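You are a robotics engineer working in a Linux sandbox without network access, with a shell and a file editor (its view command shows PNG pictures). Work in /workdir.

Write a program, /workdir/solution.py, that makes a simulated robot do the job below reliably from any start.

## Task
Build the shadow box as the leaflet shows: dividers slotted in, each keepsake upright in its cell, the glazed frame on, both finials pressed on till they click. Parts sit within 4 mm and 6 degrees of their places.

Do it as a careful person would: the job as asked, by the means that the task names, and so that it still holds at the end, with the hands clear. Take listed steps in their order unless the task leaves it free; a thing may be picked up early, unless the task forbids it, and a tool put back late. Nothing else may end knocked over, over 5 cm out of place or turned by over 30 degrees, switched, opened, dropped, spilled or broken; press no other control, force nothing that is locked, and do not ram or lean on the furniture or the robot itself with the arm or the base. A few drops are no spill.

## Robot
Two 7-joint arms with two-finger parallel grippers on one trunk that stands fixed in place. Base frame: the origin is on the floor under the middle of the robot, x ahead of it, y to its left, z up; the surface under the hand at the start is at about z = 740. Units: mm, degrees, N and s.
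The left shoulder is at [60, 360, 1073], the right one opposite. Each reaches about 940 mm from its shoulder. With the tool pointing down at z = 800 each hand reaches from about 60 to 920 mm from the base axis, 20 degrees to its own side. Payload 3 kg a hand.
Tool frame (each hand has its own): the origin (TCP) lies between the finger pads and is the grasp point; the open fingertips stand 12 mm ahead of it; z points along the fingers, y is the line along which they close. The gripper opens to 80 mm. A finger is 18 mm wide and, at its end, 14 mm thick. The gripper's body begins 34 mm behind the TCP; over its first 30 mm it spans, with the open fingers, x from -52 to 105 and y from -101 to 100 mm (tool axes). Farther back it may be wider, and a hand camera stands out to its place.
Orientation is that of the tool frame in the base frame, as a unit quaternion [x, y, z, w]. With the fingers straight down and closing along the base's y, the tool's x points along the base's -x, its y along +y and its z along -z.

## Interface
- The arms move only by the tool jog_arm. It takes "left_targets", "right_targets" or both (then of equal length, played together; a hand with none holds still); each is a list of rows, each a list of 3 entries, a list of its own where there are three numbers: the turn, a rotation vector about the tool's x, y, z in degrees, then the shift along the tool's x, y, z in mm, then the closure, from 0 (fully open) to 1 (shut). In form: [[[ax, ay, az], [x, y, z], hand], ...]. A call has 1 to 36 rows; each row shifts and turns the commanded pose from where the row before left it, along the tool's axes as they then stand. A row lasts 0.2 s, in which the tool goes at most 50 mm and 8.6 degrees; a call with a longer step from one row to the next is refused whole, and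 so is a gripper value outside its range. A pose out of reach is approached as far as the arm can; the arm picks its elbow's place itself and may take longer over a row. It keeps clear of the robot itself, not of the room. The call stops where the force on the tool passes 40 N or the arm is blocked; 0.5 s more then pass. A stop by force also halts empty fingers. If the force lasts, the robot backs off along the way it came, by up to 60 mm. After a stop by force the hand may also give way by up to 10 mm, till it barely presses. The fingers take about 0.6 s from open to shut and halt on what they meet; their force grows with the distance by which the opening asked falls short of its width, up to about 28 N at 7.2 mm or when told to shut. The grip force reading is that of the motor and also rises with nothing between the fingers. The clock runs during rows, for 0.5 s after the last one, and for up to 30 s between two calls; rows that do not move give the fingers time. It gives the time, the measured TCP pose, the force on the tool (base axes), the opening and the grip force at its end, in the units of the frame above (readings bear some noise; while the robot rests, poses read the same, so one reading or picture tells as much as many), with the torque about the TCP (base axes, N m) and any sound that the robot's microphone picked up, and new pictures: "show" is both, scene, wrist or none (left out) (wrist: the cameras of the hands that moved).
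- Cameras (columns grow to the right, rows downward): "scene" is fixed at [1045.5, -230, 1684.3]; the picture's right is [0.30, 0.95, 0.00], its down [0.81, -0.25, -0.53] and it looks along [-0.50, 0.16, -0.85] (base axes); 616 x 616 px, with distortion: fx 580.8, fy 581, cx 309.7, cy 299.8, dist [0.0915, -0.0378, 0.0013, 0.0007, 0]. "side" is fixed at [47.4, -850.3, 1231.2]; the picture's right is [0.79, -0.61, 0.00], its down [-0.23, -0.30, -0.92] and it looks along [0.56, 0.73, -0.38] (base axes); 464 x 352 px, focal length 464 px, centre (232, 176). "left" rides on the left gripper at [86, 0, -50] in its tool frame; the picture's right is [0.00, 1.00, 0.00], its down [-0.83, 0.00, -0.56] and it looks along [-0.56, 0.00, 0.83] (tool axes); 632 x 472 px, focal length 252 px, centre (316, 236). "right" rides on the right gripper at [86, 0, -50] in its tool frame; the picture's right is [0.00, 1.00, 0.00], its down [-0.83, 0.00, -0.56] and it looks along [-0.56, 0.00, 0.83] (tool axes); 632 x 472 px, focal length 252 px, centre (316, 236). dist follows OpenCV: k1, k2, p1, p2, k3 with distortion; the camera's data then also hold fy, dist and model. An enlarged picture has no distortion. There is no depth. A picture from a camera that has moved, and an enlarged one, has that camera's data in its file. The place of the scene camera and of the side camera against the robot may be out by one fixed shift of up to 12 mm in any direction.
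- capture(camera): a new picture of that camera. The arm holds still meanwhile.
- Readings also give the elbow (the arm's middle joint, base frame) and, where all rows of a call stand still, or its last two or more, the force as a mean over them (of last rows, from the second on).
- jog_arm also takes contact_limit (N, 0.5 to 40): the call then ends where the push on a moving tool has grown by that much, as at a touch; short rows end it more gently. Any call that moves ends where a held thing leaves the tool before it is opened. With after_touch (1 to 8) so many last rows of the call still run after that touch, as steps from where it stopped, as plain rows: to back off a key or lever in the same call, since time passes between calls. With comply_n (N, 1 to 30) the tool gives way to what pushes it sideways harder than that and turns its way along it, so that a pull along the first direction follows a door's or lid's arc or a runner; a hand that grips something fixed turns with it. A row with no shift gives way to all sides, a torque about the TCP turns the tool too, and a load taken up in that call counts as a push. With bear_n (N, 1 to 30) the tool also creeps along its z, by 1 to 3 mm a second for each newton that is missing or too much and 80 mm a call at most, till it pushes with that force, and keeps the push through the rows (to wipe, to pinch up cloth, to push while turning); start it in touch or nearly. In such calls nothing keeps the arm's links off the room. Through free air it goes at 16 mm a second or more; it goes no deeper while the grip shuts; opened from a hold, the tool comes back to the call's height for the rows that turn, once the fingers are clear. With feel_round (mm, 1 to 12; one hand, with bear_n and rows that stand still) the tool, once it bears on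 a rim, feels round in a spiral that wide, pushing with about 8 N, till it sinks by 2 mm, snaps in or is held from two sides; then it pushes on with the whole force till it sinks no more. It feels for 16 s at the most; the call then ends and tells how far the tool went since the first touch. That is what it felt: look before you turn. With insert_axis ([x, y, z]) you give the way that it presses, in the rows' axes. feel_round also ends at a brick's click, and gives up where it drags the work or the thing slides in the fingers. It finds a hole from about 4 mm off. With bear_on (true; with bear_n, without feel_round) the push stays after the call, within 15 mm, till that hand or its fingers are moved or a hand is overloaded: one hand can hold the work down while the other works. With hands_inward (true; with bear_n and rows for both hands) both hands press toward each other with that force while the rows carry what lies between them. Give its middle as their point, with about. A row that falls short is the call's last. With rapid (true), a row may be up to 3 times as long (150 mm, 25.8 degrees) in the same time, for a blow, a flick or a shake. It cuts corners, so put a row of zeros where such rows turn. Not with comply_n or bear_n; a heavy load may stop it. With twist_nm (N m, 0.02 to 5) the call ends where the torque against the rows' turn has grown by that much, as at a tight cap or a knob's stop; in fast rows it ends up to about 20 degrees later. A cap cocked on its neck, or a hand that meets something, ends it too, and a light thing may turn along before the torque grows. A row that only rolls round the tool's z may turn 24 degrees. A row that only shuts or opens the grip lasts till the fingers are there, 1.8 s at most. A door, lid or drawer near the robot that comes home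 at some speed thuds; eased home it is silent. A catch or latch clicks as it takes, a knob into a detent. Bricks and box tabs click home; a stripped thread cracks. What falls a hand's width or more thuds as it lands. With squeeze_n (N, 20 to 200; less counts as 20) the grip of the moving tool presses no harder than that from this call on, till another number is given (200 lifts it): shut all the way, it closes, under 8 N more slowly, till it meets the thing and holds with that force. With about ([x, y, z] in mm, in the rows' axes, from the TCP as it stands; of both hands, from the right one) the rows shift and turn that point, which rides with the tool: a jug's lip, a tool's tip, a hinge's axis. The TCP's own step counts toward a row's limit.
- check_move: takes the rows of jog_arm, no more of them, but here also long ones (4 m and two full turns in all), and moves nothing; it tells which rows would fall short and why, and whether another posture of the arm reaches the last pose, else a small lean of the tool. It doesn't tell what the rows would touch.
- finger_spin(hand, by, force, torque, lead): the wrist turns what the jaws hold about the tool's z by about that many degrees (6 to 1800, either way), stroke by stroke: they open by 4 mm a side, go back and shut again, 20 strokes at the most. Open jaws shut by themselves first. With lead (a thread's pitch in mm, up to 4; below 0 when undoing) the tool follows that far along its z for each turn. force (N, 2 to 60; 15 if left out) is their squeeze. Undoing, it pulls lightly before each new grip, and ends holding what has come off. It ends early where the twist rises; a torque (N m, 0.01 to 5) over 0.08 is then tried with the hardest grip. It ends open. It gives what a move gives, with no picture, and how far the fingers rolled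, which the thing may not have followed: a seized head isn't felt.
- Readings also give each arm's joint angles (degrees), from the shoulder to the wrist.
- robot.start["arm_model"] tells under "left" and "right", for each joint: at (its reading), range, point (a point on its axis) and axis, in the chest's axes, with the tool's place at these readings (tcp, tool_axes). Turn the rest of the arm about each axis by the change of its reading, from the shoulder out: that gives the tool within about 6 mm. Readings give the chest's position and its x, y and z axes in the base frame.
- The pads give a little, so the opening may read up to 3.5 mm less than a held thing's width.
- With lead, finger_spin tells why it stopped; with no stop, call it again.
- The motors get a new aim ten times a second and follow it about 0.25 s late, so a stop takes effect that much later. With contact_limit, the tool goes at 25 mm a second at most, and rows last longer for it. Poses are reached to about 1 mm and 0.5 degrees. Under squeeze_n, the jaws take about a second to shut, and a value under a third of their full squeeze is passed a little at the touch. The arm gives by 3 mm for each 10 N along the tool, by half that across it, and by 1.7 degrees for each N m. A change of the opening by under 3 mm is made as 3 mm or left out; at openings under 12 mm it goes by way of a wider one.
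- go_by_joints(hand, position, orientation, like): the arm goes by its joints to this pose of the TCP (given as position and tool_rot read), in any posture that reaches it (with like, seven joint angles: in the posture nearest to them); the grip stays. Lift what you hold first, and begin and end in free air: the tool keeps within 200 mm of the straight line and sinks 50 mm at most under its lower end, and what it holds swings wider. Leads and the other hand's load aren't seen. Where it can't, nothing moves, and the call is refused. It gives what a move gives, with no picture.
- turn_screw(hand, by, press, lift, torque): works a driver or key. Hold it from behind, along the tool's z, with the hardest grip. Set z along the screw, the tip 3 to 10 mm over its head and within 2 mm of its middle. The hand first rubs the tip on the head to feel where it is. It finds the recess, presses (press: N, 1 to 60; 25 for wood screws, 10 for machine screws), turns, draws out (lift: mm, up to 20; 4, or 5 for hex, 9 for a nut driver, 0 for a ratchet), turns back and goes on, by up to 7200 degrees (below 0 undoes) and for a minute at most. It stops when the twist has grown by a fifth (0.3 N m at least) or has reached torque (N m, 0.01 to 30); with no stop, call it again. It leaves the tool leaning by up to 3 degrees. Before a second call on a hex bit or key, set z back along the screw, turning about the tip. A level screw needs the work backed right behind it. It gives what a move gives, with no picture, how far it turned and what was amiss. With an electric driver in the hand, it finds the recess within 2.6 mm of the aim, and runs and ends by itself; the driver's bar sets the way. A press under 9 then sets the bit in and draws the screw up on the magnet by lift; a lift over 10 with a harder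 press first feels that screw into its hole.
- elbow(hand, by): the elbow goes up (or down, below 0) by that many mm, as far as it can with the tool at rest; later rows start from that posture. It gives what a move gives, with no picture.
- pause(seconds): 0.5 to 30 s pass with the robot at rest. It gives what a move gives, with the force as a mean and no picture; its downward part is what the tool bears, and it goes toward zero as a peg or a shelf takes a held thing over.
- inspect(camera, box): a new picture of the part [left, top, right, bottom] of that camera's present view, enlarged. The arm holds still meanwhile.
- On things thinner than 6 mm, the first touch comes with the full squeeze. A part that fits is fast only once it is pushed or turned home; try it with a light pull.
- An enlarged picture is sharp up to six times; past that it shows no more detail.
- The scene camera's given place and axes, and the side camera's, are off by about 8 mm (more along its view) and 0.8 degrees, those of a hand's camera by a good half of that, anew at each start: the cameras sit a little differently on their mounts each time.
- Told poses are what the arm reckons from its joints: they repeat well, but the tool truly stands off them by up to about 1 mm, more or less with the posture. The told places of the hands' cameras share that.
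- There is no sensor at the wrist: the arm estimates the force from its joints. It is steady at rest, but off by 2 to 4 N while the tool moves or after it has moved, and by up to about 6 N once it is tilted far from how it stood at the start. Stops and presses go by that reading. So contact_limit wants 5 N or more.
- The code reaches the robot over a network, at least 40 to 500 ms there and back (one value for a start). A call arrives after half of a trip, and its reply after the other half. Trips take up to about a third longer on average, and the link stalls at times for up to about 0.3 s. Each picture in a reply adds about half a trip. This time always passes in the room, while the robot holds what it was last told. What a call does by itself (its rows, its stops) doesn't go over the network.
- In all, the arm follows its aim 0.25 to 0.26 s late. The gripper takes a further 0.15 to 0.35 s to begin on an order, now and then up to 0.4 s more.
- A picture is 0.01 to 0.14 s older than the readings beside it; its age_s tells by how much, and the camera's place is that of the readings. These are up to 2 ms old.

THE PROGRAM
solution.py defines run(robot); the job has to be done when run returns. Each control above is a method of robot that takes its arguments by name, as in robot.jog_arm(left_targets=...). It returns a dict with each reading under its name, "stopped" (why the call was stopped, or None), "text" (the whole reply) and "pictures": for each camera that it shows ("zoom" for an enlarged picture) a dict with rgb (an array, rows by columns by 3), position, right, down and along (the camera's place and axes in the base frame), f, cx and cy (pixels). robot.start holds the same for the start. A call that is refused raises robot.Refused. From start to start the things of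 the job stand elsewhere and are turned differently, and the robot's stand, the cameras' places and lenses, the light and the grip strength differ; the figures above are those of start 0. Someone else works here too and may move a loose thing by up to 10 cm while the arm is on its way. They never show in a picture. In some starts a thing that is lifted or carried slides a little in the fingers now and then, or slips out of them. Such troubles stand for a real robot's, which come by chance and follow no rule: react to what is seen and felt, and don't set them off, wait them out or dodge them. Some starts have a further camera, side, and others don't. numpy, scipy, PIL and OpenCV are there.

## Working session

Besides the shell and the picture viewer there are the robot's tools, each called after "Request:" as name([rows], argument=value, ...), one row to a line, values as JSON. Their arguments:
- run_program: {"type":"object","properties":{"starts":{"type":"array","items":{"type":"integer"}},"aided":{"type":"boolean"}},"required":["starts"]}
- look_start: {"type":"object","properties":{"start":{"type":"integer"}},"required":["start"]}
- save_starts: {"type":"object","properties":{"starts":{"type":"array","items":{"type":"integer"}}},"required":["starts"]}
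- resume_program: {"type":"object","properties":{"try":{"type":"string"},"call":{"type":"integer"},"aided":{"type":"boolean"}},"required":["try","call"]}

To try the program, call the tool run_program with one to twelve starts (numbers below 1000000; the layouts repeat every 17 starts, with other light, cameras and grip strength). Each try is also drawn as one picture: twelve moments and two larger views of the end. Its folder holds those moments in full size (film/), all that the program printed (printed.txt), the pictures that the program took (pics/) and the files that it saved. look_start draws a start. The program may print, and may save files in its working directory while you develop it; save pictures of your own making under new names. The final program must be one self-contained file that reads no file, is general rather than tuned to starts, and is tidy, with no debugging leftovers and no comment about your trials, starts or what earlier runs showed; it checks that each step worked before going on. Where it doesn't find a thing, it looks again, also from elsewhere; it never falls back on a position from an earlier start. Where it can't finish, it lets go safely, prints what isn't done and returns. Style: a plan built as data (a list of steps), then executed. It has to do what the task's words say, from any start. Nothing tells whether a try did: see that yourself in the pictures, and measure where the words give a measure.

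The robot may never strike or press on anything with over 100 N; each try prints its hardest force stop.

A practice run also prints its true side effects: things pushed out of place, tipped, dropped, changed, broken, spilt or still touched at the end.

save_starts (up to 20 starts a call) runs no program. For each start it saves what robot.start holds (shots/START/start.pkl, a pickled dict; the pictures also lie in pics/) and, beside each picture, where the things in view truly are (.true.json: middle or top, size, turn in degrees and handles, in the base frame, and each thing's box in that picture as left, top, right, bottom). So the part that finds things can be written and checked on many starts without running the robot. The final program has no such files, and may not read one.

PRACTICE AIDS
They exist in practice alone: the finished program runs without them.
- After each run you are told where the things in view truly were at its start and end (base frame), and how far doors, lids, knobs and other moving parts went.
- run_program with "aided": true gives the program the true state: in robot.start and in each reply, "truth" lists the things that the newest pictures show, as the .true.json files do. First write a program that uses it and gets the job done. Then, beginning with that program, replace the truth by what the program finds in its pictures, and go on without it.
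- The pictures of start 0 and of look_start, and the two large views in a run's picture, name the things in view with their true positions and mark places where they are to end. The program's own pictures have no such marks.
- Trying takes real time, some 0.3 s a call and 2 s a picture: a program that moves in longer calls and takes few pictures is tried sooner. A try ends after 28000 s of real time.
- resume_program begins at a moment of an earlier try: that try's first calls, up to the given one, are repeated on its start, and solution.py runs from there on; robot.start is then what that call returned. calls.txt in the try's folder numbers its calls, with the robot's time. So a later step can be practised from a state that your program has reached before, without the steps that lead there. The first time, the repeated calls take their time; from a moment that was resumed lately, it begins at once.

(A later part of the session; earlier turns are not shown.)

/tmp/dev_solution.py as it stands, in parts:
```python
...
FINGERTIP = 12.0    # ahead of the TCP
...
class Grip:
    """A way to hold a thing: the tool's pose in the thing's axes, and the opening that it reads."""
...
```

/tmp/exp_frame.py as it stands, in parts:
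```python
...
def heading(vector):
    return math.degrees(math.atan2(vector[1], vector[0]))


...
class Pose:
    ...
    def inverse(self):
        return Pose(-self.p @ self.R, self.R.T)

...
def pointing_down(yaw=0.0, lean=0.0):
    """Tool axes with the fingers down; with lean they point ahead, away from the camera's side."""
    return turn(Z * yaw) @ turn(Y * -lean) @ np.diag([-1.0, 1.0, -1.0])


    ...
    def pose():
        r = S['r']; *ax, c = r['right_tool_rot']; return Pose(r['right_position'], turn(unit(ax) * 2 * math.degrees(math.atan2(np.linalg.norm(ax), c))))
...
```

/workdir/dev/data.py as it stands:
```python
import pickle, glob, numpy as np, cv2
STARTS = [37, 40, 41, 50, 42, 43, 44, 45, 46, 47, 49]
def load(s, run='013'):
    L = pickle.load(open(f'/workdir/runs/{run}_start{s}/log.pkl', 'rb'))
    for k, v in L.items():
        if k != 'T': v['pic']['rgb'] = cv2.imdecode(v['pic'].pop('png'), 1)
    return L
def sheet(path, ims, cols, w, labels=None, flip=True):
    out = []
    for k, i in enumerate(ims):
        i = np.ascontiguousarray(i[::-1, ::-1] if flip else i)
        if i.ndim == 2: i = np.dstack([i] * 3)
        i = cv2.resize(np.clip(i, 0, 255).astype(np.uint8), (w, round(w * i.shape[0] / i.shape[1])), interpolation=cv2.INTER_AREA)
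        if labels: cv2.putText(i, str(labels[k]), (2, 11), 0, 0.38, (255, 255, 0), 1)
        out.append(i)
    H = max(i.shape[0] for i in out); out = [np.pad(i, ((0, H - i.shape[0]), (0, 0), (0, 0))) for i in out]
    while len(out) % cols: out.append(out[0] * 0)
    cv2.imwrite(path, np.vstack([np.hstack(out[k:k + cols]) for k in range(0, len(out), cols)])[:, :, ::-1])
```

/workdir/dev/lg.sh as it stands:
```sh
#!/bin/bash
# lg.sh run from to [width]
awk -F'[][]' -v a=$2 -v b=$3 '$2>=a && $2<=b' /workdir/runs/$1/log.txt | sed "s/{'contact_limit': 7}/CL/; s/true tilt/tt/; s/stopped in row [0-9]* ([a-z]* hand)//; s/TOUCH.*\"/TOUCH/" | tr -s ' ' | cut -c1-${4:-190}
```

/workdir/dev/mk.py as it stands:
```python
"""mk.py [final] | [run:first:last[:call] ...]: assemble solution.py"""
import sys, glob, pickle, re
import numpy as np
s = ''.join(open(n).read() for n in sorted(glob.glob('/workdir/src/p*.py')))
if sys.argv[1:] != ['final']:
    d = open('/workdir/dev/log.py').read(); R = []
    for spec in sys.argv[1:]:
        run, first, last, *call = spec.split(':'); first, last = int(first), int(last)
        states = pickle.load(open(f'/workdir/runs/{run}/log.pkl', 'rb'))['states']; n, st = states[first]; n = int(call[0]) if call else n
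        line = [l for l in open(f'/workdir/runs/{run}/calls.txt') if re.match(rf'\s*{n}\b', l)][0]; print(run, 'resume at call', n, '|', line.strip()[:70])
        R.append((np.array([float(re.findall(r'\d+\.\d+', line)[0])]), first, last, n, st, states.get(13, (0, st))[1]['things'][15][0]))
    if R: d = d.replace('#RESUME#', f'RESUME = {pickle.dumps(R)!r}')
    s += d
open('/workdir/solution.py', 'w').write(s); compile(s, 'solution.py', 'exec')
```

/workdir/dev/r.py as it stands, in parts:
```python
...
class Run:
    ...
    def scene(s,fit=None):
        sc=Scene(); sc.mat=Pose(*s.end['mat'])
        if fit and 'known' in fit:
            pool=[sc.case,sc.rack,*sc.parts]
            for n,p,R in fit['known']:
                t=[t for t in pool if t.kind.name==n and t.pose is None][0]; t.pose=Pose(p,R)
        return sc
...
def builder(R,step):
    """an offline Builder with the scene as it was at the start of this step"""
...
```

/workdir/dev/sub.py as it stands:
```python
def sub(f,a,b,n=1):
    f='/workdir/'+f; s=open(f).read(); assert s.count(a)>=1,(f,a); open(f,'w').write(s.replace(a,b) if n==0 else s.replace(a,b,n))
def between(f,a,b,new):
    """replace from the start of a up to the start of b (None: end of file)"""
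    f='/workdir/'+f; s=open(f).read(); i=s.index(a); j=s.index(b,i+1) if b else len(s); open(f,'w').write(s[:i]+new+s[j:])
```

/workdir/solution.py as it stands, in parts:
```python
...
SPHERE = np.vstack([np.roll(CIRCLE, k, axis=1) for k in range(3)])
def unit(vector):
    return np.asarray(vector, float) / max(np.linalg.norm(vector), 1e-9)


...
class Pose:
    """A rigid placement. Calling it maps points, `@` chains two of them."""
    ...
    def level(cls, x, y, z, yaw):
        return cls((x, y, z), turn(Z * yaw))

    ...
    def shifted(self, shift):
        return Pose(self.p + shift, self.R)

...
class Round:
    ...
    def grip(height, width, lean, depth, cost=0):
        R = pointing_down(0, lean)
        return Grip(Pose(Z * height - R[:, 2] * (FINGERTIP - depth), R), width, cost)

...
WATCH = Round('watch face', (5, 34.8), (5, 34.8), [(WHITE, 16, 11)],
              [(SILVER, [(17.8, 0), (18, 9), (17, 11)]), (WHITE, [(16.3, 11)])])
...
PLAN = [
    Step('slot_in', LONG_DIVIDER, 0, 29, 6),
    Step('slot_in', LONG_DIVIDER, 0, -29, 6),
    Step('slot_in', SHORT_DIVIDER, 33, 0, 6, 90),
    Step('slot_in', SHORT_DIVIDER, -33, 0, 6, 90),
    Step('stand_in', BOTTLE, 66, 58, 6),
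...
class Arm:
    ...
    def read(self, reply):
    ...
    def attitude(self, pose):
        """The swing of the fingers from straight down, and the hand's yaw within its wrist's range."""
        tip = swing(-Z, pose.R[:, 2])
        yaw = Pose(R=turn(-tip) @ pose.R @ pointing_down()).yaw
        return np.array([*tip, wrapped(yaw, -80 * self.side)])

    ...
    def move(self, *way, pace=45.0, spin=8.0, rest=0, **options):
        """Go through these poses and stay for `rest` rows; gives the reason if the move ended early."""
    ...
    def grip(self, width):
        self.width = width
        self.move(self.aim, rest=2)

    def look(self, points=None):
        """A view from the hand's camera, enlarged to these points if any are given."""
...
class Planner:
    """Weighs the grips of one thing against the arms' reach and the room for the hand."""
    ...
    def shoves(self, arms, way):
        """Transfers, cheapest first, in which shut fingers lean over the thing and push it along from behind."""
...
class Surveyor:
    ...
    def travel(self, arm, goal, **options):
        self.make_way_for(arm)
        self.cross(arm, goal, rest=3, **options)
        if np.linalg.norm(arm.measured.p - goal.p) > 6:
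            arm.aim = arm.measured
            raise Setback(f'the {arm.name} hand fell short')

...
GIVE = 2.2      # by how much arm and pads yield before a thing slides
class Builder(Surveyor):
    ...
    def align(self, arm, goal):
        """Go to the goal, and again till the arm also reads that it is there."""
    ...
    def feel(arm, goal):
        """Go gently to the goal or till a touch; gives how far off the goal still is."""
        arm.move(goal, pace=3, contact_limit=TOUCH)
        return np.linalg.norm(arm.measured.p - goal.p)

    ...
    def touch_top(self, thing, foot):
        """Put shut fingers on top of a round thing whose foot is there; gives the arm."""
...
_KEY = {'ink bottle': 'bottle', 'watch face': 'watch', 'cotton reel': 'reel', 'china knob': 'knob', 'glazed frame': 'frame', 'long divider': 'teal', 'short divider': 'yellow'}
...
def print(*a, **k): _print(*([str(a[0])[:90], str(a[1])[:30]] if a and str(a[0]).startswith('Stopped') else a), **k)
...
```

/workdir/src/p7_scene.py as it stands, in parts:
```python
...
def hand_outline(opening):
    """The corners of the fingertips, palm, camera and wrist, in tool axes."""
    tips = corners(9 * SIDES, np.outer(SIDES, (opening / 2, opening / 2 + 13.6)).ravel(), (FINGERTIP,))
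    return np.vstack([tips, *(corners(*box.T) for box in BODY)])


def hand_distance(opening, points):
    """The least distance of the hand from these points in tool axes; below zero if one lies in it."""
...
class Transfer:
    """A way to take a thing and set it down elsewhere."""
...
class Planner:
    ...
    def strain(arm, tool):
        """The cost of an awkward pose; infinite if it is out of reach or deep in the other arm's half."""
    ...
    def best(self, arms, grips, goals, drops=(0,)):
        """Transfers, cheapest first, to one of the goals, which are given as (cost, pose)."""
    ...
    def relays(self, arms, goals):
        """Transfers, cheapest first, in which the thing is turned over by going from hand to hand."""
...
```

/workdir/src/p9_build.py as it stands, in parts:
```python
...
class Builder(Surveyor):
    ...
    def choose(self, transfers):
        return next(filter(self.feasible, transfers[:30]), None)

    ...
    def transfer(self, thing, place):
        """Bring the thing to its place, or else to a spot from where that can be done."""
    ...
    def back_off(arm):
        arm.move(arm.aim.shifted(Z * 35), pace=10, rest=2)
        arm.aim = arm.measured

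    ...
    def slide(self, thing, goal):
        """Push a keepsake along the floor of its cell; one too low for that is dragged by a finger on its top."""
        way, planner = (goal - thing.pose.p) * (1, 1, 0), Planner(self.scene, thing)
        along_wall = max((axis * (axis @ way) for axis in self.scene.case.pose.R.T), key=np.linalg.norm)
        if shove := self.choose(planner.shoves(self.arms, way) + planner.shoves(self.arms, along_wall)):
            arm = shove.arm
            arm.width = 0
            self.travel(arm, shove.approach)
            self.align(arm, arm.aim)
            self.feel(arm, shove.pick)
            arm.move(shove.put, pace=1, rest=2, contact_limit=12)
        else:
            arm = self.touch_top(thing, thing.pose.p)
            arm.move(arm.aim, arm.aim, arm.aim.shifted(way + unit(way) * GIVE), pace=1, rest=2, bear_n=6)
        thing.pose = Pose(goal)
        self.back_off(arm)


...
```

```bash
cd /workdir && awk -F'[][]' '$2>=959 && $2<=974' runs/056_start199/log.txt | cut -c1-420; cat dev/log.py | head -120
```

```text
[959]     round watch face [955, 957, 959] shift [ 1.2  0.7 -0. ] tilt 1 like [2.4 2.2 2.3] ERR [ 1.2  1.1 -0. ] true tilt 0 yaw -98.0
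[959]   examined watch face [549.    8.  753.6] yaw 0.0 tilt 0.0 ERR [1.  1.  0.1] true tilt 0 yaw -98.0
[959]   misplacement [7.  0.4]
[959]   misplacement [7.  0.4]
[959]   SLIDE watch face [-1.4 -6.9  0.4]
[963]       elbow {'hand': 'left', 'by': 250} [181.0, 340.1, 1375.8] [181.1, 340.9, 1376.1] ['left hand out of reach, approached as far as the arm can: row 1']
[970]     align [-0.3 -0.6  0.4] [-0.1, -0.1, 0.0, -0.08] aim [0. 0. 0.]
[971]       jog left {'contact_limit': 7} [549.5, 9.7, 780.0] F [0.2, 2.0, 1.8] w 0.0 ["stopped in row 5 (left hand): TOUCH row's line, as far along as the tool got"]
[972]       jog left {'contact_limit': 12} [548.8, 6.6, 779.9] F [-0.4, 1.9, 3.9] w 0.0 ["stopped in row 9 (left hand): TOUCH row's line, as far along as the tool got"]


# ================================================================ DEV ONLY
import pickle, time, traceback, functools
np.set_printoptions(suppress=True, precision=1, linewidth=200)
_J = []; _F = None; _T = {}; _N = [0, 0.0]; _V = []; _SUM = []
def _log(*a): print(f'[{_N[0]}]', *a, file=_F, flush=True)
def _P(p): return 'None' if p is None else f'{p.p} yaw {p.yaw:.1f} tilt {p.tilt:.1f}'
class _Robot:
    def __init__(s, r): s._r = r; s.start = r.start; s.Refused = r.Refused; s._note(r.start)
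    def _note(s, r):
        if r.get('truth'):
            _T['now'] = r['truth']
    def __getattr__(s, n):
        def f(**k):
            try: r = getattr(s._r, n)(**k)
            except s.Refused as e: _log('      REFUSED', n, str(e)[:300]); _SUM.append('REFUSED'); _N[0] += 1; raise
            _N[0] += 1; s._note(r)
            extra = [l.replace('the force on the tool changed by as much as was asked; the commanded pose now lies on the ', 'TOUCH ')[:300] for l in r['text'].split('\n') if not l.startswith(('left_', 'right_', 'chest', 'time_s', 'stops so')) and 'joints allow' not in l and l.strip()]
            if n == 'go_by_joints': _log('      UNWIND', _J[-1][2 + (k['hand'] == 'right')][3], r[k['hand'] + '_joint angles'], r[k['hand'] + '_position'], extra); _SUM.append('U')
            if n in ('jog_arm', 'elbow', 'go_by_joints'): _J.append((_N[0], n, *[(r[h + '_position'], r[h + '_tool_rot'], r[h + '_elbow'], r[h + '_joint angles']) for h in ('left', 'right')]))
            if n == 'elbow': _log('      elbow', k, _J[-2][2 + (k['hand'] == 'right')][2], r[k['hand'] + '_elbow'], extra)
            if any('leant' in e for e in extra) and 'LEANT' not in _SUM: _SUM.append('LEANT')
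            if n == 'jog_arm':
                h = 'left' if 'left_targets' in k else 'right'; o = {a: b for a, b in k.items() if 'targets' not in a}
                if extra or o: _log('      jog', h, o, r[h + '_position'], 'F', r[h + '_ft_force'], 'w', r[h + '_gripper_width'], extra)
            elif n == 'check_move' and any('short' in x for x in r): _log('      check', r['text'][:160].replace('\n', ' '))
            return r
        return f
_KEY = {'ink bottle': 'bottle', 'watch face': 'watch', 'cotton reel': 'reel', 'china knob': 'knob', 'glazed frame': 'frame', 'long divider': 'teal', 'short divider': 'yellow'}
def _truth(kind, pose):
    ts = [t for t in _T.get('now', []) if _KEY.get(kind.name, kind.name) in t['name']]
    if not ts or pose is None: return ''
    m = pose(kind.middle if kind is not CASE else (0, 9.5, 26.5)); t = min(ts, key=lambda t: np.linalg.norm(m - t['centre']))
    return f"ERR {m - t['centre']} true tilt {t['tilt']} yaw {t['yaw']}"
def _wrap(owner, name, after=None, before=None):
    old = owner[name] if isinstance(owner, dict) else getattr(owner, name)
    def new(*a, **k):
        if before: before(*a, **k)
        r = old(*a, **k)
        if after: after(r, *a, **k)
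        return r
    if isinstance(owner, dict): owner[name] = new
    else: setattr(owner, name, new)
def _vinit(r, v, picture, arm):
    p = dict(picture); p['png'] = cv2.imencode('.png', p.pop('rgb'))[1]; v.n = _N[0]
    v.rec = dict(pic=p, n=_N[0], hand=arm.name, tool=(v.tool.p, v.tool.R), opening=v.opening, load=v.load, truth=_T.get('now')); _V.append(v.rec)
_wrap(View, '__init__', _vinit)
_wrap(Setback, '__init__', lambda r, s, *a: (_log('  SETBACK', *a), _SUM.append(f'{_N[0]}:' + str(a[0]).replace('the ', '')[:40])))
_wrap(globals(), 'calibrate', lambda r, arm, *a: _log('  calibrate', arm.name, _P(r[0]), f'q {r[1]:.2f}', r[2].p))
_FITS = []
def _fe(r, kind, pose, views, reach, *a):
    _log('    edges', kind.name, [v.n for v in views], 'shift', r[0].p - pose.p, f'{r[0].yaw - pose.yaw:.2f} tilt {r[0].tilt:.1f} q {r[1]:.2f}', _truth(kind, r[0]))
    _FITS.append(dict(kind=kind.name, start=(pose.p, pose.R), end=(r[0].p, r[0].R), views=[v.n for v in views], reach=reach))
_wrap(globals(), 'fit_edges', _fe)
def _fr(r, patches, pose, reach, *a):
    kind = patches[0].kind
    _log('    round', kind.name, [p.view.n for p in patches], 'shift', r(kind.middle) - pose(kind.middle), f'tilt {r.tilt:.0f} like', np.array([p.likeness(r) for p in patches]), _truth(kind, r))
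    _FITS.append(dict(kind=kind.name, start=(pose.p, pose.R), end=(r.p, r.R), views=[p.view.n for p in patches], reach=reach, known=[(t.kind.name, t.pose.p, t.pose.R) for t in _T['b'].scene.known()]))
_wrap(globals(), 'fit_round', _fr)
def _fd(r, patches, pose):
    kind = patches[0].kind
    _log('    divider', kind.name, [p.view.n for p in patches], 'shift', r(kind.middle) - pose(kind.middle), _P(r), 'like', np.array([p.likeness(r) for p in patches]), _truth(kind, r))
_wrap(globals(), 'fit_fallen', _fd)
_wrap(Builder, 'take_over', lambda r, s, t, tr: _log('  handed', [(a.name, a.elbow, a.joints) for a in s.arms]), lambda s, t, tr: _SUM.append(f'{_N[0]}:relay'))
_wrap(Surveyor, '__init__', lambda r, s, *a: _T.__setitem__('b', s))
_wrap(Surveyor, 'assign', lambda r, s, t, *a: _log('  assign', t.kind.name, r, _P(t.pose)))
_wrap(Builder, 'slide', before=lambda s, t, g: (_log('  SLIDE', t.kind.name, g - t.pose.p), _SUM.append(f'{_N[0]}:slide')))
_wrap(Builder, 'set_aside', before=lambda s, t, *a: (_log('  ASIDE', t.kind.name), _SUM.append(f'{_N[0]}:aside {t.kind.name}')))
_wrap(Surveyor, 'examine', lambda r, s, t, *a, **k: _log('  examined', t.kind.name, _P(t.pose), _truth(t.kind, t.pose)))
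_wrap(Builder, 'misplacement', lambda r, s, t, p: _log('  misplacement', np.array(r)))
def _state(s):
    return dict(arms={a.name: (a.mount.p, a.mount.R, a.white_balance) for a in s.arms}, mat=s.scene.mat and (s.scene.mat.p, s.scene.mat.R),
                things=[[q and (q.p, q.R) for q in (t.pose, t.place)] for t in (s.scene.case, s.scene.rack, *s.scene.parts)])
_STATES = {}
def _step(s, step):
    i = PLAN.index(step) if step in PLAN else 13; _log('STEP', i, step)
    if i in _STATES: _SUM.append(f'{_N[0]}:redo {step.kind.name[:6]}')
    _STATES.setdefault(i, (_N[0], _state(s)))
_wrap(Surveyor, 'shift_of', lambda r, s, t, v: _log('    shift_of', t.kind.name, r[:2] if r[2] < 9 else 'UNSEEN'))
_wrap(Surveyor, 'settle', lambda r, s, k, ps, p: _log('    settle', len(ps), _P(r), 'up ratio', round(evidence(ps, r) / (1e-9 + evidence(ps, p)), 3)))
_wrap(Builder, 'carry_out', before=_step)
_wrap(Builder, 'pick_up', lambda r, s, t, tr: _log('  picked', f'w {tr.arm.opening}', 'short', tr.arm.load.pose.inverse.p - tr.grip.pose.p),
      lambda s, t, tr: _log('  transfer', tr.arm.name, f'cost {tr.cost:.1f} open {tr.opening} drop {tr.drop}', 'grip', tr.grip.pose.p, 'pick', tr.pick.p, tr.arm.attitude(tr.pick), 'put', tr.put.p, tr.arm.attitude(tr.put)))
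_wrap(Builder, 'align', lambda r, s, arm, g: _log('    align', arm.measured.p - g.p, (arm.attitude(arm.measured) - arm.attitude(g)).round(2).tolist(), 'aim', arm.aim.p - g.p))
def _final(rb):
    b = _T['b']; T = rb.capture(camera='scene')['truth']; c = [t for t in T if 'case' in t['name']]
    if not c or not b.scene.case.pose: return _SUM.insert(0, 'NO CASE SEEN')
    c = c[0]; C = Pose.level(*c['centre'][:2], 748, wrapped(c['yaw'], b.scene.case.pose.yaw, 180)) @ Pose((0, -9.5, 0)); out = []
    for st in PLAN:
        g = (C @ st.place)(st.kind.middle); ts = [t for t in T if _KEY.get(st.kind.name, st.kind.name) in t['name']]
        if not ts: out.append(st.kind.name[:6] + '?'); continue
        t = min(ts, key=lambda t: np.linalg.norm(g - t['centre'])); e = t['centre'] - g
        _log('FINAL', st.kind.name, e, t['tilt'])
        if 2.5 < np.linalg.norm(e) < 60 or (t['tilt'] > 3 and np.linalg.norm(e) < 60): out.append(f"{st.kind.name[:6]}{e}t{t['tilt']}")
    _SUM.insert(0, 'FINAL ' + ' '.join(out))
_run = run
_print = print
def print(*a, **k): _print(*([str(a[0])[:90], str(a[1])[:30]] if a and str(a[0]).startswith('Stopped') else a), **k)
RESUME = None
#RESUME#
def run(robot):
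    global _F, PLAN
    _F = open('log.txt', 'w'); t0 = time.time(); _T['now'] = None; _T.pop('now')
    if RESUME:
        _, first, LAST, n, st, HOME = min(pickle.loads(RESUME), key=lambda r: np.abs(r[0] - np.r_[robot.start['time_s'], robot.start['left_position'], robot.start['right_position']][:len(r[0])]).sum()); _N[0] = n
        def bearings(s):
            for a in s.arms: a.mount = Pose(*st['arms'][a.name][:2]); a.white_balance = st['arms'][a.name][2]
            s.scene.mat = Pose(*st['mat'])
            for t, (p, q) in zip((s.scene.case, s.scene.rack, *s.scene.parts), st['things']): t.pose, t.place = p and Pose(*p), q and Pose(*q)
            s.todo = PLAN[first:LAST + 1]; s.scene.frame.home = Pose(*HOME) if HOME else None
            if 'HOOK' in globals(): HOOK(s)
        Surveyor.get_bearings = bearings
    try:
        rb = _Robot(robot)
        if RESUME: rb.start = dict(robot.pause(seconds=0.5), pictures={h: robot.capture(camera=h)['pictures'][h] for h in ('left', 'right')})
        _run(rb)
        if 'now' in _T: _final(rb)
    except Exception: _log(traceback.format_exc()); print(traceback.format_exc()[-600:])
    finally:
```

```bash
cd /workdir && cat dev/sub.py && python - <<'E'
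exec(open('dev/sub.py').read())
sub('src/p9_build.py', """        if shove := self.choose(planner.shoves(self.arms, way) + planner.shoves(self.arms, along_wall)):
""", """        shoves = [] if thing.kind is WATCH else planner.shoves(self.arms, way) + planner.shoves(self.arms, along_wall)
        if shove := self.choose(shoves):
""")
E
cat > dev/hook199.py <<'E'

def HOOK(s):
    a=s.arms[1]; a.width=20; a.grip(20); s.back_off(a); fr=s.scene.frame; fr.home=fr.pose; fr.pose=s.scene.case.pose@PLAN[13].place
E
grep -n "shoves" src/p9_build.py; python dev/mk.py 049_start199:13:13:790 && cat dev/hook199.py >> solution.py
```

```text
def sub(f,a,b,n=1):
    f='/workdir/'+f; s=open(f).read(); assert s.count(a)>=1,(f,a); open(f,'w').write(s.replace(a,b) if n==0 else s.replace(a,b,n))
def between(f,a,b,new):
    """replace from the start of a up to the start of b (None: end of file)"""
    f='/workdir/'+f; s=open(f).read(); i=s.index(a); j=s.index(b,i+1) if b else len(s); open(f,'w').write(s[:i]+new+s[j:])
370:        shoves = [] if thing.kind is WATCH else planner.shoves(self.arms, way) + planner.shoves(self.arms, along_wall)
371:        if shove := self.choose(shoves):
049_start199 resume at call 790 | 790 1245.9 s jog_arm
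```

Request:
resume_program(try="049_start199", call=790, aided=true)

```text
start 199: the program ran to its end; ended at 1928 s after 449 calls; force stops 0; side effects: none; picture: runs/057_start199/film.png
truly, at the start (base frame, mm): shadow box case middle [500.0, 0.0, 774.0], turned -90.0 degrees; long teal divider middle [494.0, 270.0, 766.0], turned -90.0 degrees; short yellow divider middle [562.0, 270.0, 766.0], turned -90.0 degrees; long teal divider middle [528.0, 270.0, 766.0], turned -90.0 degrees; short yellow divider middle [596.0, 270.0, 766.0], turned -90.0 degrees; red cotton reel middle [287.0, 45.0, 760.0], turned -84.0 degrees; white watch face middle [310.0, 122.0, 753.0], turned -96.0 degrees; tiny green ink bottle middle [507.0, 431.0, 756.0], turned 13.0 degrees; orange toadstool middle [373.0, 396.0, 761.0], turned 35.0 degrees; pink cast rose middle [308.0, -95.0, 757.0], turned -170.0 degrees; blue thimble middle [318.0, 263.0, 759.0], turned 176.0 degrees; gold cog middle [357.0, 314.0, 754.0], turned -165.0 degrees; purple china knob middle [411.0, 183.0, 759.0], turned -5.0 degrees; small brown nest middle [569.0, 403.0, 760.0], turned 20.0 degrees; glazed gold frame middle [510.0, -275.0, 754.0], turned -90.0 degrees; black finial middle [355.0, 0.0, 756.0], turned 108.0 degrees
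truly, at the end (base frame, mm): shadow box case middle [499.0, 0.0, 774.0], turned -90.0 degrees; long teal divider middle [461.0, 0.0, 767.0], turned -90.0 degrees; short yellow divider middle [489.0, -33.0, 767.0], turned 0.0 degrees; long teal divider middle [519.0, -1.0, 767.0], turned -90.0 degrees; short yellow divider middle [490.0, 33.0, 767.0], turned 0.0 degrees; red cotton reel middle [548.0, 71.0, 766.0], turned -59.0 degrees; white watch face middle [546.0, 0.0, 759.0], turned -98.0 degrees; tiny green ink bottle middle [547.0, -66.0, 766.0], turned 104.0 degrees; orange toadstool middle [492.0, 76.0, 767.0], turned -3.0 degrees; blue thimble middle [490.0, -58.0, 765.0], turned -168.0 degrees; gold cog middle [434.0, 78.0, 760.0], turned -167.0 degrees; purple china knob middle [433.0, 12.0, 765.0], turned -43.0 degrees; small brown nest middle [432.0, -57.0, 766.0], turned 16.0 degrees; glazed gold frame middle [509.0, -272.0, 754.0], turned -90.0 degrees; black finial middle [368.0, -344.0, 756.0], turned -104.0 degrees; divider rack middle [545.0, 270.0, 755.0], turned -90.0 degrees
Stopped: it did not come to rest in its place. Not done: stand in the cotton reel at (-
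660s cpu 70s n 1236 FINAL cotton[ 0.5  5.  -0.5]t0 thimbl[0.5 8.  0. ]t0 rose[-0.5  9.   0.2]t0 toadst[ 2.5 10.   0. ]t0 nest[0.5 9.  0. ]t0 china [ 1.5 12.  -0.5]t0 cog[ 2.5 12.   0. ]t0; 878:redo glazed; 969:slide; 996:slide; 1021:slide; 1038:slide; 1057:slide; 1078:slide; 1098:slide; 1119:slide; 1140:slide; 1159:slide; 1180:slide; 1199:slide; 12
```

```bash
cd /workdir && dev/lg.sh 057_start199 960 1120 150 | grep -v -E 'edges|align|elbow|check|round|misplacement|case' | head -60; cat /tmp/s11.py
```

```text
[962] examined ink bottle [548. -64.6 753.9] yaw 0.0 tilt 0.0 ERR [1. 0.4 0.4] tt 0 yaw 104.0
[962] STEP 5 stand in the watch face at (0, 58)
[969] examined watch face [548.4 8. 753.2] yaw 0.0 tilt 0.0 ERR [ 0.4 1. -0.3] tt 0 yaw -98.0
[969] SLIDE watch face [-1.2 -6.7 0.8]
[975] jog right {'contact_limit': 5} [547.8, 8.2, 777.3] F [0.4, -1.8, 1.2] w 0.0 [": TOUCH]
[976] jog right {'bear_n': 6} [546.5, 1.6, 777.5] F [-1.4, 2.0, 6.9] w 0.0 []
[989] examined watch face [547.4 1. 753.2] yaw 0.0 tilt 0.0 ERR [ 1.4 1. -0.3] tt 0 yaw -98.0
[989] STEP 6 stand in the cotton reel at (-66, 58)
[996] examined cotton reel [549.8 74. 754. ] yaw 0.0 tilt 0.0 ERR [0.8 1. 0.5] tt 0 yaw -59.0
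[996] SLIDE cotton reel [-2.4 -6.8 -0. ]
[1007] jog left CL [550.5, 74.6, 793.6] F [0.0, 2.1, 4.8] w 0.0 []
[1008] jog left {'contact_limit': 12} [547.8, 66.6, 793.8] F [0.9, 3.8, 4.6] w 0.0 []
[1021] examined cotton reel [549.2 73.1 753.8] yaw 0.0 tilt 0.0 ERR [0.2 0.1 0.3] tt 0 yaw -59.0
[1021] SLIDE cotton reel [-2.4 -5.4 0.2]
[1024] jog left CL [549.5, 73.1, 794.1] F [0.7, 1.9, 2.6] w 0.0 [": TOUCH]
[1025] jog left {'contact_limit': 12} [547.3, 67.9, 793.9] F [1.9, 4.3, 7.4] w 0.0 []
[1038] examined cotton reel [549.2 73.1 753.7] yaw 0.0 tilt 0.0 ERR [0.2 0.1 0.2] tt 0 yaw -59.0
[1038] SLIDE cotton reel [-2.7 -6.2 0.3]
[1043] jog left CL [549.4, 73.7, 794.1] F [0.5, 2.2, 2.3] w 0.0 [": TOUCH]
[1044] jog left {'contact_limit': 12} [547.0, 66.7, 793.9] F [1.1, 3.8, 7.4] w 0.0 []
[1057] examined cotton reel [549.1 72.6 753.5] yaw 0.0 tilt 0.0 ERR [0.1 0.6 0. ] tt 0 yaw -59.0
[1057] SLIDE cotton reel [-2.3 -5.6 0.5]
[1064] jog left CL [549.5, 72.7, 793.9] F [0.7, 2.9, 2.1] w 0.0 [": TOUCH]
[1065] jog left {'contact_limit': 12} [547.3, 67.0, 793.8] F [1.8, 4.8, 7.2] w 0.0 []
[1078] examined cotton reel [548.9 72.1 753.8] yaw 0.0 tilt 0.0 ERR [-0.1 0.1 0.3] tt 0 yaw -59.0
[1078] SLIDE cotton reel [-2.3 -5.1 0.2]
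[1084] jog left CL [549.0, 72.0, 793.9] F [0.9, 2.3, 2.0] w 0.0 [": TOUCH]
[1085] jog left {'contact_limit': 12} [546.4, 66.7, 793.9] F [0.9, 3.8, 4.6] w 0.0 []
[1098] examined cotton reel [548.8 72.2 754.1] yaw 0.0 tilt 0.0 ERR [-0.2 0.2 0.6] tt 0 yaw -59.0
[1098] SLIDE cotton reel [-2.1 -5.1 -0.1]
[1105] jog left CL [548.9, 72.2, 793.7] F [-0.8, 4.0, 4.2] w 0.0 []
[1106] jog left {'contact_limit': 12} [546.3, 65.8, 794.0] F [1.2, 3.8, 4.2] w 0.0 []
[1119] examined cotton reel [548.8 72.1 753.8] yaw 0.0 tilt 0.0 ERR [-0.2 0.1 0.3] tt 0 yaw -59.0
[1119] SLIDE cotton reel [-2.4 -5.1 0.2]
exec(open('dev/r.py').read())
R=Run('049_start199')
for step in (6,7,8,9,11):
    S,_=builder(R,13); sc=S.scene; th=sc.parts[step]; g=th.pose; out=[]
    for d in ((0,4),(0,7),(2.5,10),(0,-13),(4,0),(7,0),(-10,0),(6,6),(-8,8)):
        th.pose=g.shifted((*d,0)); th.views=_.views; P=Planner(sc,th); t0=time.time()
        L=P.shoves(S.arms,-np.array((*d,0.)))
        G=P.best(S.arms,th.kind.grips,[(0,g@s) for s in th.kind.turns],range(0,28,2))
        out.append(('G ' if G else '')+(f'{L[0].arm.name[0]}{L[0].pick.inverse.tilt-180:.0f}/{L[0].cost:.0f}' if L else '-'))
    print(th.kind.name,out)
```

```bash
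cd /workdir && cat runs/057_start199/calls.txt | sed -n '985,1012p' | tr '\n' '|'; echo; cat dev/r.py | head -60
```

```text
985 1503.2 s inspect|986 1503.5 s check_move|987 1505.9 s jog_arm|988 1505.9 s inspect|989 1507.9 s jog_arm|990 1508.0 s inspect|991 1510.1 s jog_arm|992 1510.1 s inspect|993 1511.2 s check_move|994 1513.8 s jog_arm|995 1513.9 s inspect|996 1515.9 s jog_arm|997 1516.0 s inspect|998 1518.0 s jog_arm|999 1518.0 s inspect|1000 1523.2 s jog_arm|1001 1524.7 s jog_arm|1002 1524.8 s check_move|1003 1528.0 s jog_arm|1004 1532.6 s jog_arm|1005 1534.3 s jog_arm|1006 1535.7 s jog_arm|1007 1537.1 s jog_arm|1008 1538.5 s jog_arm|1009 1539.8 s jog_arm|1010 1541.4 s jog_arm|1011 1544.2 s jog_arm|1012 1545.9 s jog_arm|
"""replay helpers: views of a logged run"""
import sys, time, glob, pickle; sys.path.insert(0,'dev')
from data import sheet
exec(''.join(open(n).read() for n in sorted(glob.glob('src/p*.py'))))
np.set_printoptions(suppress=True,precision=1,linewidth=200)
class A:
    def load_hulls(s): return s._load
KINDS={k.name:k for k in (MAT,RACK,CASE,FRAME,LONG_DIVIDER,SHORT_DIVIDER,*[s.kind for s in PLAN])}
_KEY = {'ink bottle': 'bottle', 'watch face': 'watch', 'cotton reel': 'reel', 'china knob': 'knob', 'glazed frame': 'frame', 'long divider': 'teal', 'short divider': 'yellow'}
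class Run:
    def __init__(s,name):
        s.name=name; s.L=pickle.load(open(glob.glob(f'runs/{name}*/log.pkl')[0] if '_' not in name else f'runs/{name}/log.pkl','rb')); s.end=s.L['end']; s.rec={v['n']:v for v in s.L['views']}; s.fits=s.L['fits']
        s.arms={}
        for h,(p,R,wb) in s.end['arms'].items(): a=s.arms[h]=A(); a.mount=Pose(p,R); a.white_balance=wb; a.name=h
    def view(s,n):
        v=s.rec[n]; a=s.arms[v['hand']]; a.measured=Pose(*v['tool']); a.opening=v['opening']; a._load=v['load']
        p=dict(v['pic']); p['rgb']=cv2.imdecode(p['png'],1); return View(p,a)
    def scene(s,fit=None):
        sc=Scene(); sc.mat=Pose(*s.end['mat'])
        if fit and 'known' in fit:
            pool=[sc.case,sc.rack,*sc.parts]
            for n,p,R in fit['known']:
                t=[t for t in pool if t.kind.name==n and t.pose is None][0]; t.pose=Pose(p,R)
        return sc
    def truth(s,n,kind,pose):
        ts=[t for t in s.rec[n]['truth'] or [] if _KEY.get(kind.name,kind.name) in t['name']]
        m=pose(kind.middle if kind is not CASE else (0,9.5,26.5))
        if not ts: return None,None
        t=min(ts,key=lambda t:np.linalg.norm(m-t['centre'])); return m-t['centre'],t
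def draw(p,pose):
    v=p.view; px=np.dstack(np.meshgrid(*[np.arange(p.size)]*2))/p.zoom+p.origin
    im=np.nan_to_num(v.sample(v.rgb,px)); lab=p.labels(pose).astype(np.float32)
    e=(lab!=np.roll(lab,1,0))|(lab!=np.roll(lab,1,1)); im[e]=(255,255,0); im[~p.seen]*=.5
    return im
def builder(R,step):
    """an offline Builder with the scene as it was at the start of this step"""
    n,st=R.L['states'][step]; S=Builder.__new__(Builder); S.scene=sc=Scene(); sc.mat=Pose(*st['mat']); S.arms=[]
    for t,(p,q) in zip((sc.case,sc.rack,*sc.parts),st['things']): t.pose,t.place=p and Pose(*p),q and Pose(*q)
    for h,s in (('left',1),('right',-1)):
        a=Arm.__new__(Arm); a.name,a.side,a.shoulder,a.load,a.width=h,s,np.array([60,360*s,1073.]),None,80; S.arms.append(a)
    goal=(sc.case.pose@PLAN[step].place).p
    th=min([p for p in sc.parts if p.kind is PLAN[step].kind and not p.place],key=lambda p:np.linalg.norm(p.middle-goal) if p.pose else 1e9)
    v=A(); v.arm=S.arms[1]; th.views=[v]
    return S,th
```

```bash
cd /workdir && cat > dev/hook_exp.py <<'E'

def _tr(s, key):
    T = s.arms[0].robot.capture(camera='scene')['truth']
    t = [t for t in T if key in t['name']]; c = [t for t in T if 'case' in t['name']]
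    return (np.array(t[0]['centre'], float), t[0]['tilt']) if t else None, c and c[0]['centre']
def _sync(s):
    T = s.arms[0].robot.capture(camera='scene')['truth']
    for th in s.scene.parts[4:13]:
        t = [t for t in T if _KEY.get(th.kind.name, th.kind.name) in t['name']]
        if t: th.pose = Pose((*t[0]['centre'][:2], 754))
    s.scene.frame.pose = Pose.level(509, -272, 748, -90)
def HOOK(s):
    _sync(s); th = s.scene.parts[6]; goal = (s.scene.case.pose @ PLAN[6].place).p
    class V: arm = s.arms[0]
    for t in s.scene.parts: t.views = [V]
    way = (goal - th.pose.p) * (1, 1, 0); P = Planner(s.scene, th)
    sh = s.choose(P.shoves(s.arms, way)); arm = sh.arm; arm.width = 0
    print('shove', arm.attitude(sh.pick), sh.pick.p, way)
    s.travel(arm, sh.approach); s.align(arm, arm.aim); s.feel(arm, sh.pick); print(_tr(s, 'reel'), arm.measured.p)
    for k in (0.33, 0.66, 1):
        arm.move(sh.pick.shifted((sh.put.p - sh.pick.p) * k), pace=1, rest=2); print(_tr(s, 'reel'), arm.measured.p)
    arm.look(th.middle + SPHERE * 40)
    s.back_off(arm); print(_tr(s, 'reel'))
    for i, key in ((6, 'reel'), (9, 'toadstool'), (11, 'knob'), (8, 'rose')):
        _sync(s); th = s.scene.parts[i]; goal = (s.scene.case.pose @ PLAN[i].place).p; way = (goal - th.pose.p) * (1, 1, 0)
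        print(key, 'drag', way)
        a = s.touch_top(th, th.pose.p); print(_tr(s, key), a.measured.p)
        a.move(a.aim, a.aim, bear_n=6); print(_tr(s, key), a.measured.p)
        a.move(a.aim.shifted(way + unit(way) * GIVE), pace=1, rest=2, bear_n=6); print(_tr(s, key), a.measured.p)
        s.back_off(a); print(_tr(s, key))
    s.todo = []
E
python dev/mk.py 057_start199:13:13:999 2>&1 | tail -1; cat dev/hook_exp.py >> solution.py
```

```text
057_start199 resume at call 999 | 999 1518.0 s inspect
```

Request:
resume_program(try="057_start199", call=999, aided=true)

```text
start 199: the program ran to its end; ended at 1606 s after 78 calls; force stops 0; side effects: none; picture: runs/058_start199/film.png
truly, at the start (base frame, mm): shadow box case middle [500.0, 0.0, 774.0], turned -90.0 degrees; long teal divider middle [494.0, 270.0, 766.0], turned -90.0 degrees; short yellow divider middle [562.0, 270.0, 766.0], turned -90.0 degrees; long teal divider middle [528.0, 270.0, 766.0], turned -90.0 degrees; short yellow divider middle [596.0, 270.0, 766.0], turned -90.0 degrees; red cotton reel middle [287.0, 45.0, 760.0], turned -84.0 degrees; white watch face middle [310.0, 122.0, 753.0], turned -96.0 degrees; tiny green ink bottle middle [507.0, 431.0, 756.0], turned 13.0 degrees; orange toadstool middle [373.0, 396.0, 761.0], turned 35.0 degrees; pink cast rose middle [308.0, -95.0, 757.0], turned -170.0 degrees; blue thimble middle [318.0, 263.0, 759.0], turned 176.0 degrees; gold cog middle [357.0, 314.0, 754.0], turned -165.0 degrees; purple china knob middle [411.0, 183.0, 759.0], turned -5.0 degrees; small brown nest middle [569.0, 403.0, 760.0], turned 20.0 degrees; glazed gold frame middle [510.0, -275.0, 754.0], turned -90.0 degrees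; black finial middle [355.0, 0.0, 756.0], turned 108.0 degrees
truly, at the end (base frame, mm): shadow box case middle [499.0, 0.0, 774.0], turned -90.0 degrees; long teal divider middle [461.0, 0.0, 767.0], turned -90.0 degrees; short yellow divider middle [489.0, -34.0, 767.0], turned 0.0 degrees; long teal divider middle [519.0, -1.0, 767.0], turned -90.0 degrees; short yellow divider middle [490.0, 32.0, 767.0], turned 0.0 degrees; red cotton reel middle [549.0, 72.0, 766.0], turned -59.0 degrees; tiny green ink bottle middle [547.0, -66.0, 766.0], turned 104.0 degrees; orange toadstool middle [492.0, 75.0, 767.0], turned -3.0 degrees; blue thimble middle [490.0, -58.0, 765.0], turned -168.0 degrees; gold cog middle [434.0, 78.0, 760.0], turned -167.0 degrees; purple china knob middle [431.0, 3.0, 765.0], turned -43.0 degrees; small brown nest middle [432.0, -57.0, 766.0], turned 16.0 degrees; glazed gold frame middle [509.0, -272.0, 754.0], turned -90.0 degrees; black finial middle [368.0, -344.0, 756.0], turned -104.0 degrees; divider rack middle [545.0, 270.0, 755.0], turned -90.0 degrees; shadow box leaflet middle [772.0, -35.0, 873.0], turned -92.0 degrees
shove [  34.9  -19.6    0.  -119.3] [549.1  73.2 792. ] [-2.4 -4.4  0. ]
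((array([549.,  73., 766.]), 0), [499.0, 0.0, 774.0]) [549.1  73.8 793.8]
((array([549.,  73., 766.]), 0), [499.0, 0.0, 774.0]) [548.8  71.  793.7]
((array([549.,  73., 766.]), 0), [499.0, 0.0, 774.0]) [547.8  69.  793.7]
((array([549.,  72., 767.]), 1), [499.0, 0.0, 774.0]) [547.   67.5 793.8]
((array([549.,  73., 766.]), 0), [499.0, 0.0, 774.0])
reel drag [-2.4 -4.4  0. ]
((array([549.,  72., 766.]), 0), [499.0, 0.0, 774.0]) [549.3  73.  791. ]
((array([549.,  72., 766.]), 0), [499.0, 0.0, 774.0]) [549.5  72.8 790.8]
((array([549.,  72., 766.]), 0), [499.0, 0.0, 774.0]) [546.9  66.4 791. ]
((array([549.,  72., 766.]), 0), [499.0, 0.0, 774.0])
toadstool drag [-3.4 -8.1  0. ]
((array([492.,  76., 767.]), 0), [499.0, 0.0, 774.0]) [492.2  76.1 791.9]
((array([492.,  76., 767.]), 0), [499.0, 0.0, 774.0]) [492.3  76.  791.8]
((array([490.,  71., 770.]), 20), [499.0, 0.0, 774.0]) [489.1  66.2 796.4]
((array([492.,  76., 767.]), 0), [499.0, 0.0, 774.0])
knob drag [ -1.6 -11.8  -0. ]
((array([433.,  13., 765.]), 0), [499.0, 0.0, 774.0]) [433.   12.7 789.2]
((array([433.,  13., 765.]), 0), [499.0, 0.0, 774.0]) [433.1  12.7 789.1]
((array([431.,   3., 765.]), 1), [499.0, 0.0, 774.0]) [430.9   0.3 789.2]
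((array([431.,   3., 765.]), 0), [499.0, 0.0, 774.0])
rose drag [ 0.4 -7.1 -0. ]
((array([489.,   9., 763.]), 0), [499.0, 0.0, 774.0]) [489.5   8.9 783.7]
((array([489.,   9., 763.]), 0), [499.0, 0.0, 774.0]) [489.5   8.9 783.6]
((array([489.,   1., 763.]), 0), [499.0, 0.0, 774.0]) [489.    0.5 783.5]
((array([489.,   1., 763.]), 0), [499.0, 0.0, 774.0])
137s cpu 3s n 1074 FINAL cotton[ 1.5  6.  -0.5]t0 thimbl[0.5 8.  0. ]t0 toadst[2.5 9.  0. ]t0 nest[0.5 9.  0. ]t0 china [-0.5  3.  -0.5]t0 cog[ 2.5 12.   0. ]t0
```

```bash
cd /workdir && python - <<'E'
exec(open('dev/sub.py').read())
between('src/p7_scene.py', "    def shoves(self, arms, way):", "    def relays(self", '''    def shoves(self, arms, way):
        """Transfers, cheapest first, in which shut fingers lean over the thing and push it along from behind."""
        kind, foot = self.thing.kind, self.thing.pose.p
        points, ahead, found = self.thing.pose(kind.points), unit(way), []
        for depth, lean in itertools.product((6, 4.5, 3, 2, 1.3), (-20, -30, -40, -50, 20, 30, 40)):
            R = pointing_down(heading(way) + 180 * (lean > 0), lean)
            low_edge = R @ (math.copysign(9, lean), 0, FINGERTIP)
            touching = Pose(foot + Z * (kind.height - depth) - ahead * kind.radius - low_edge, R)
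            while hand_distance(0, touching.inverse(points)) > 0.3 and (foot - touching.p) @ ahead > -15:
                touching = touching.shifted(ahead * 0.3)
            start, end = touching.shifted(-ahead), touching.shifted(way)
            room = min(self.scene.room(tool, 0, self.obstacles) for tool in (start, end))
            for arm in arms if room > 0.3 else ():
                cost = self.strain(arm, start) + 20 / depth + 4 / min(room, 2)
                found.append(Transfer(cost, arm, None, 0, start.shifted(Z * 15), start, end))
        return sorted((transfer for transfer in found if transfer.cost < np.inf), key=lambda transfer: transfer.cost)

''')
E
cat > /tmp/s11.py <<'E'
exec(open('dev/r.py').read())
R=Run('049_start199')
for step in (5,6,7,8,9,10,11):
    S,_=builder(R,13); sc=S.scene; th=sc.parts[step]; g=th.pose; out=[]
    for d in ((0,4),(0,7),(2.5,10),(0,-13),(4,0),(7,0),(-10,0),(6,6),(-8,8)):
        th.pose=g.shifted((*d,0)); th.views=_.views; P=Planner(sc,th); t0=time.time(); way=-np.array((*d,0.))
        aw=max((a*(a@way) for a in sc.case.pose.R.T),key=np.linalg.norm)
        L=P.shoves(S.arms,way)+P.shoves(S.arms,aw)
        G=P.best(S.arms,th.kind.grips,[(0,g@s) for s in th.kind.turns],range(0,28,2))
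        if L: low=min(L[0].pick(hand_outline(0))[:,2])
        out.append(('G ' if G else '')+(f'{L[0].arm.name[0]}{180-L[0].pick.inverse.tilt:.0f}/d{754+th.kind.height-low:.1f}' if L else '-'))
    print(th.kind.name,out)
E
python /tmp/s11.py
```

```text
watch face ['-', '-', '-', 'G -', '-', '-', '-', '-', '-']
cotton reel ['l40/d3.0', 'l40/d1.3', '-', '-', 'G -', 'G -', 'G -', '-', 'l40/d1.3']
thimble ['G r20/d6.0', 'G r30/d3.0', 'G r30/d2.0', 'G r40/d1.3', 'G l30/d2.0', 'G l40/d3.0', 'G r40/d1.3', 'G l30/d2.0', 'G r30/d2.0']
rose ['l40/d1.3', '-', '-', 'G -', '-', '-', '-', '-', '-']
toadstool ['l40/d4.5', 'l40/d3.0', 'l40/d2.0', 'l30/d2.0', 'r30/d3.0', 'r30/d2.0', 'l40/d2.0', 'l40/d2.0', 'l40/d1.3']
nest ['G r20/d6.0', 'G l30/d3.0', 'G l40/d3.0', 'G r40/d2.0', 'G l30/d3.0', 'G l30/d2.0', 'G r30/d1.3', 'G l40/d3.0', 'l30/d3.0']
china knob ['l40/d4.5', 'l40/d3.0', 'l40/d1.3', 'r40/d1.3', 'r40/d12.7', 'r40/d11.7', '-', 'l40/d1.3', 'l40/d3.0']
```

```bash
cd /workdir && cat > /tmp/s12.py <<'E'
exec(open('dev/r.py').read())
R=Run('049_start199')
S,_=builder(R,13); sc=S.scene; th=sc.parts[6]; g=th.pose
for h in (19,20,21,22):
    grips=[]
    for lean in (-45,45,-35,35):
      for off in (0,2,-2):
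        Rm=pointing_down(0,lean); grips.append(Grip(Pose(Z*h+X*off-Rm@(math.copysign(9,lean),0,FINGERTIP),Rm),26.8,abs(off)))
    out=[]
    for d in ((0,4),(0,7),(2.5,10),(0,-13),(0,-7),(0,-10),(4,0),(7,0),(10,0),(-10,0),(6,6),(-8,8),(-6,-6),(8,-8)):
        th.pose=g.shifted((*d,0)); th.views=_.views; P=Planner(sc,th)
        G=P.best(S.arms,th.kind.grips,[(0,g@s) for s in th.kind.turns],range(0,28,2))
        H=P.best(S.arms,grips,[(0,g@s) for s in th.kind.turns],range(0,28,2))
        out.append(('G' if G else '-')+(f'H{H[0].opening-26.8:.0f}' if H else '-'))
    print(h,out)
E
python /tmp/s12.py
```

```text
19 ['--', '--', '--', '--', '--', '--', 'GH5', 'GH5', 'GH5', 'GH5', '--', '--', '--', '--']
20 ['--', '--', '--', '--', '--', '--', 'GH5', 'GH5', 'GH5', 'GH5', '--', '--', '--', '--']
21 ['-H5', '--', '--', '--', '--', '--', 'GH5', 'GH5', 'GH5', 'GH5', '--', '--', '--', '--']
22 ['-H5', '--', '--', '--', '--', '--', 'GH7', 'GH5', 'GH5', 'GH5', '--', '--', '--', '--']
```

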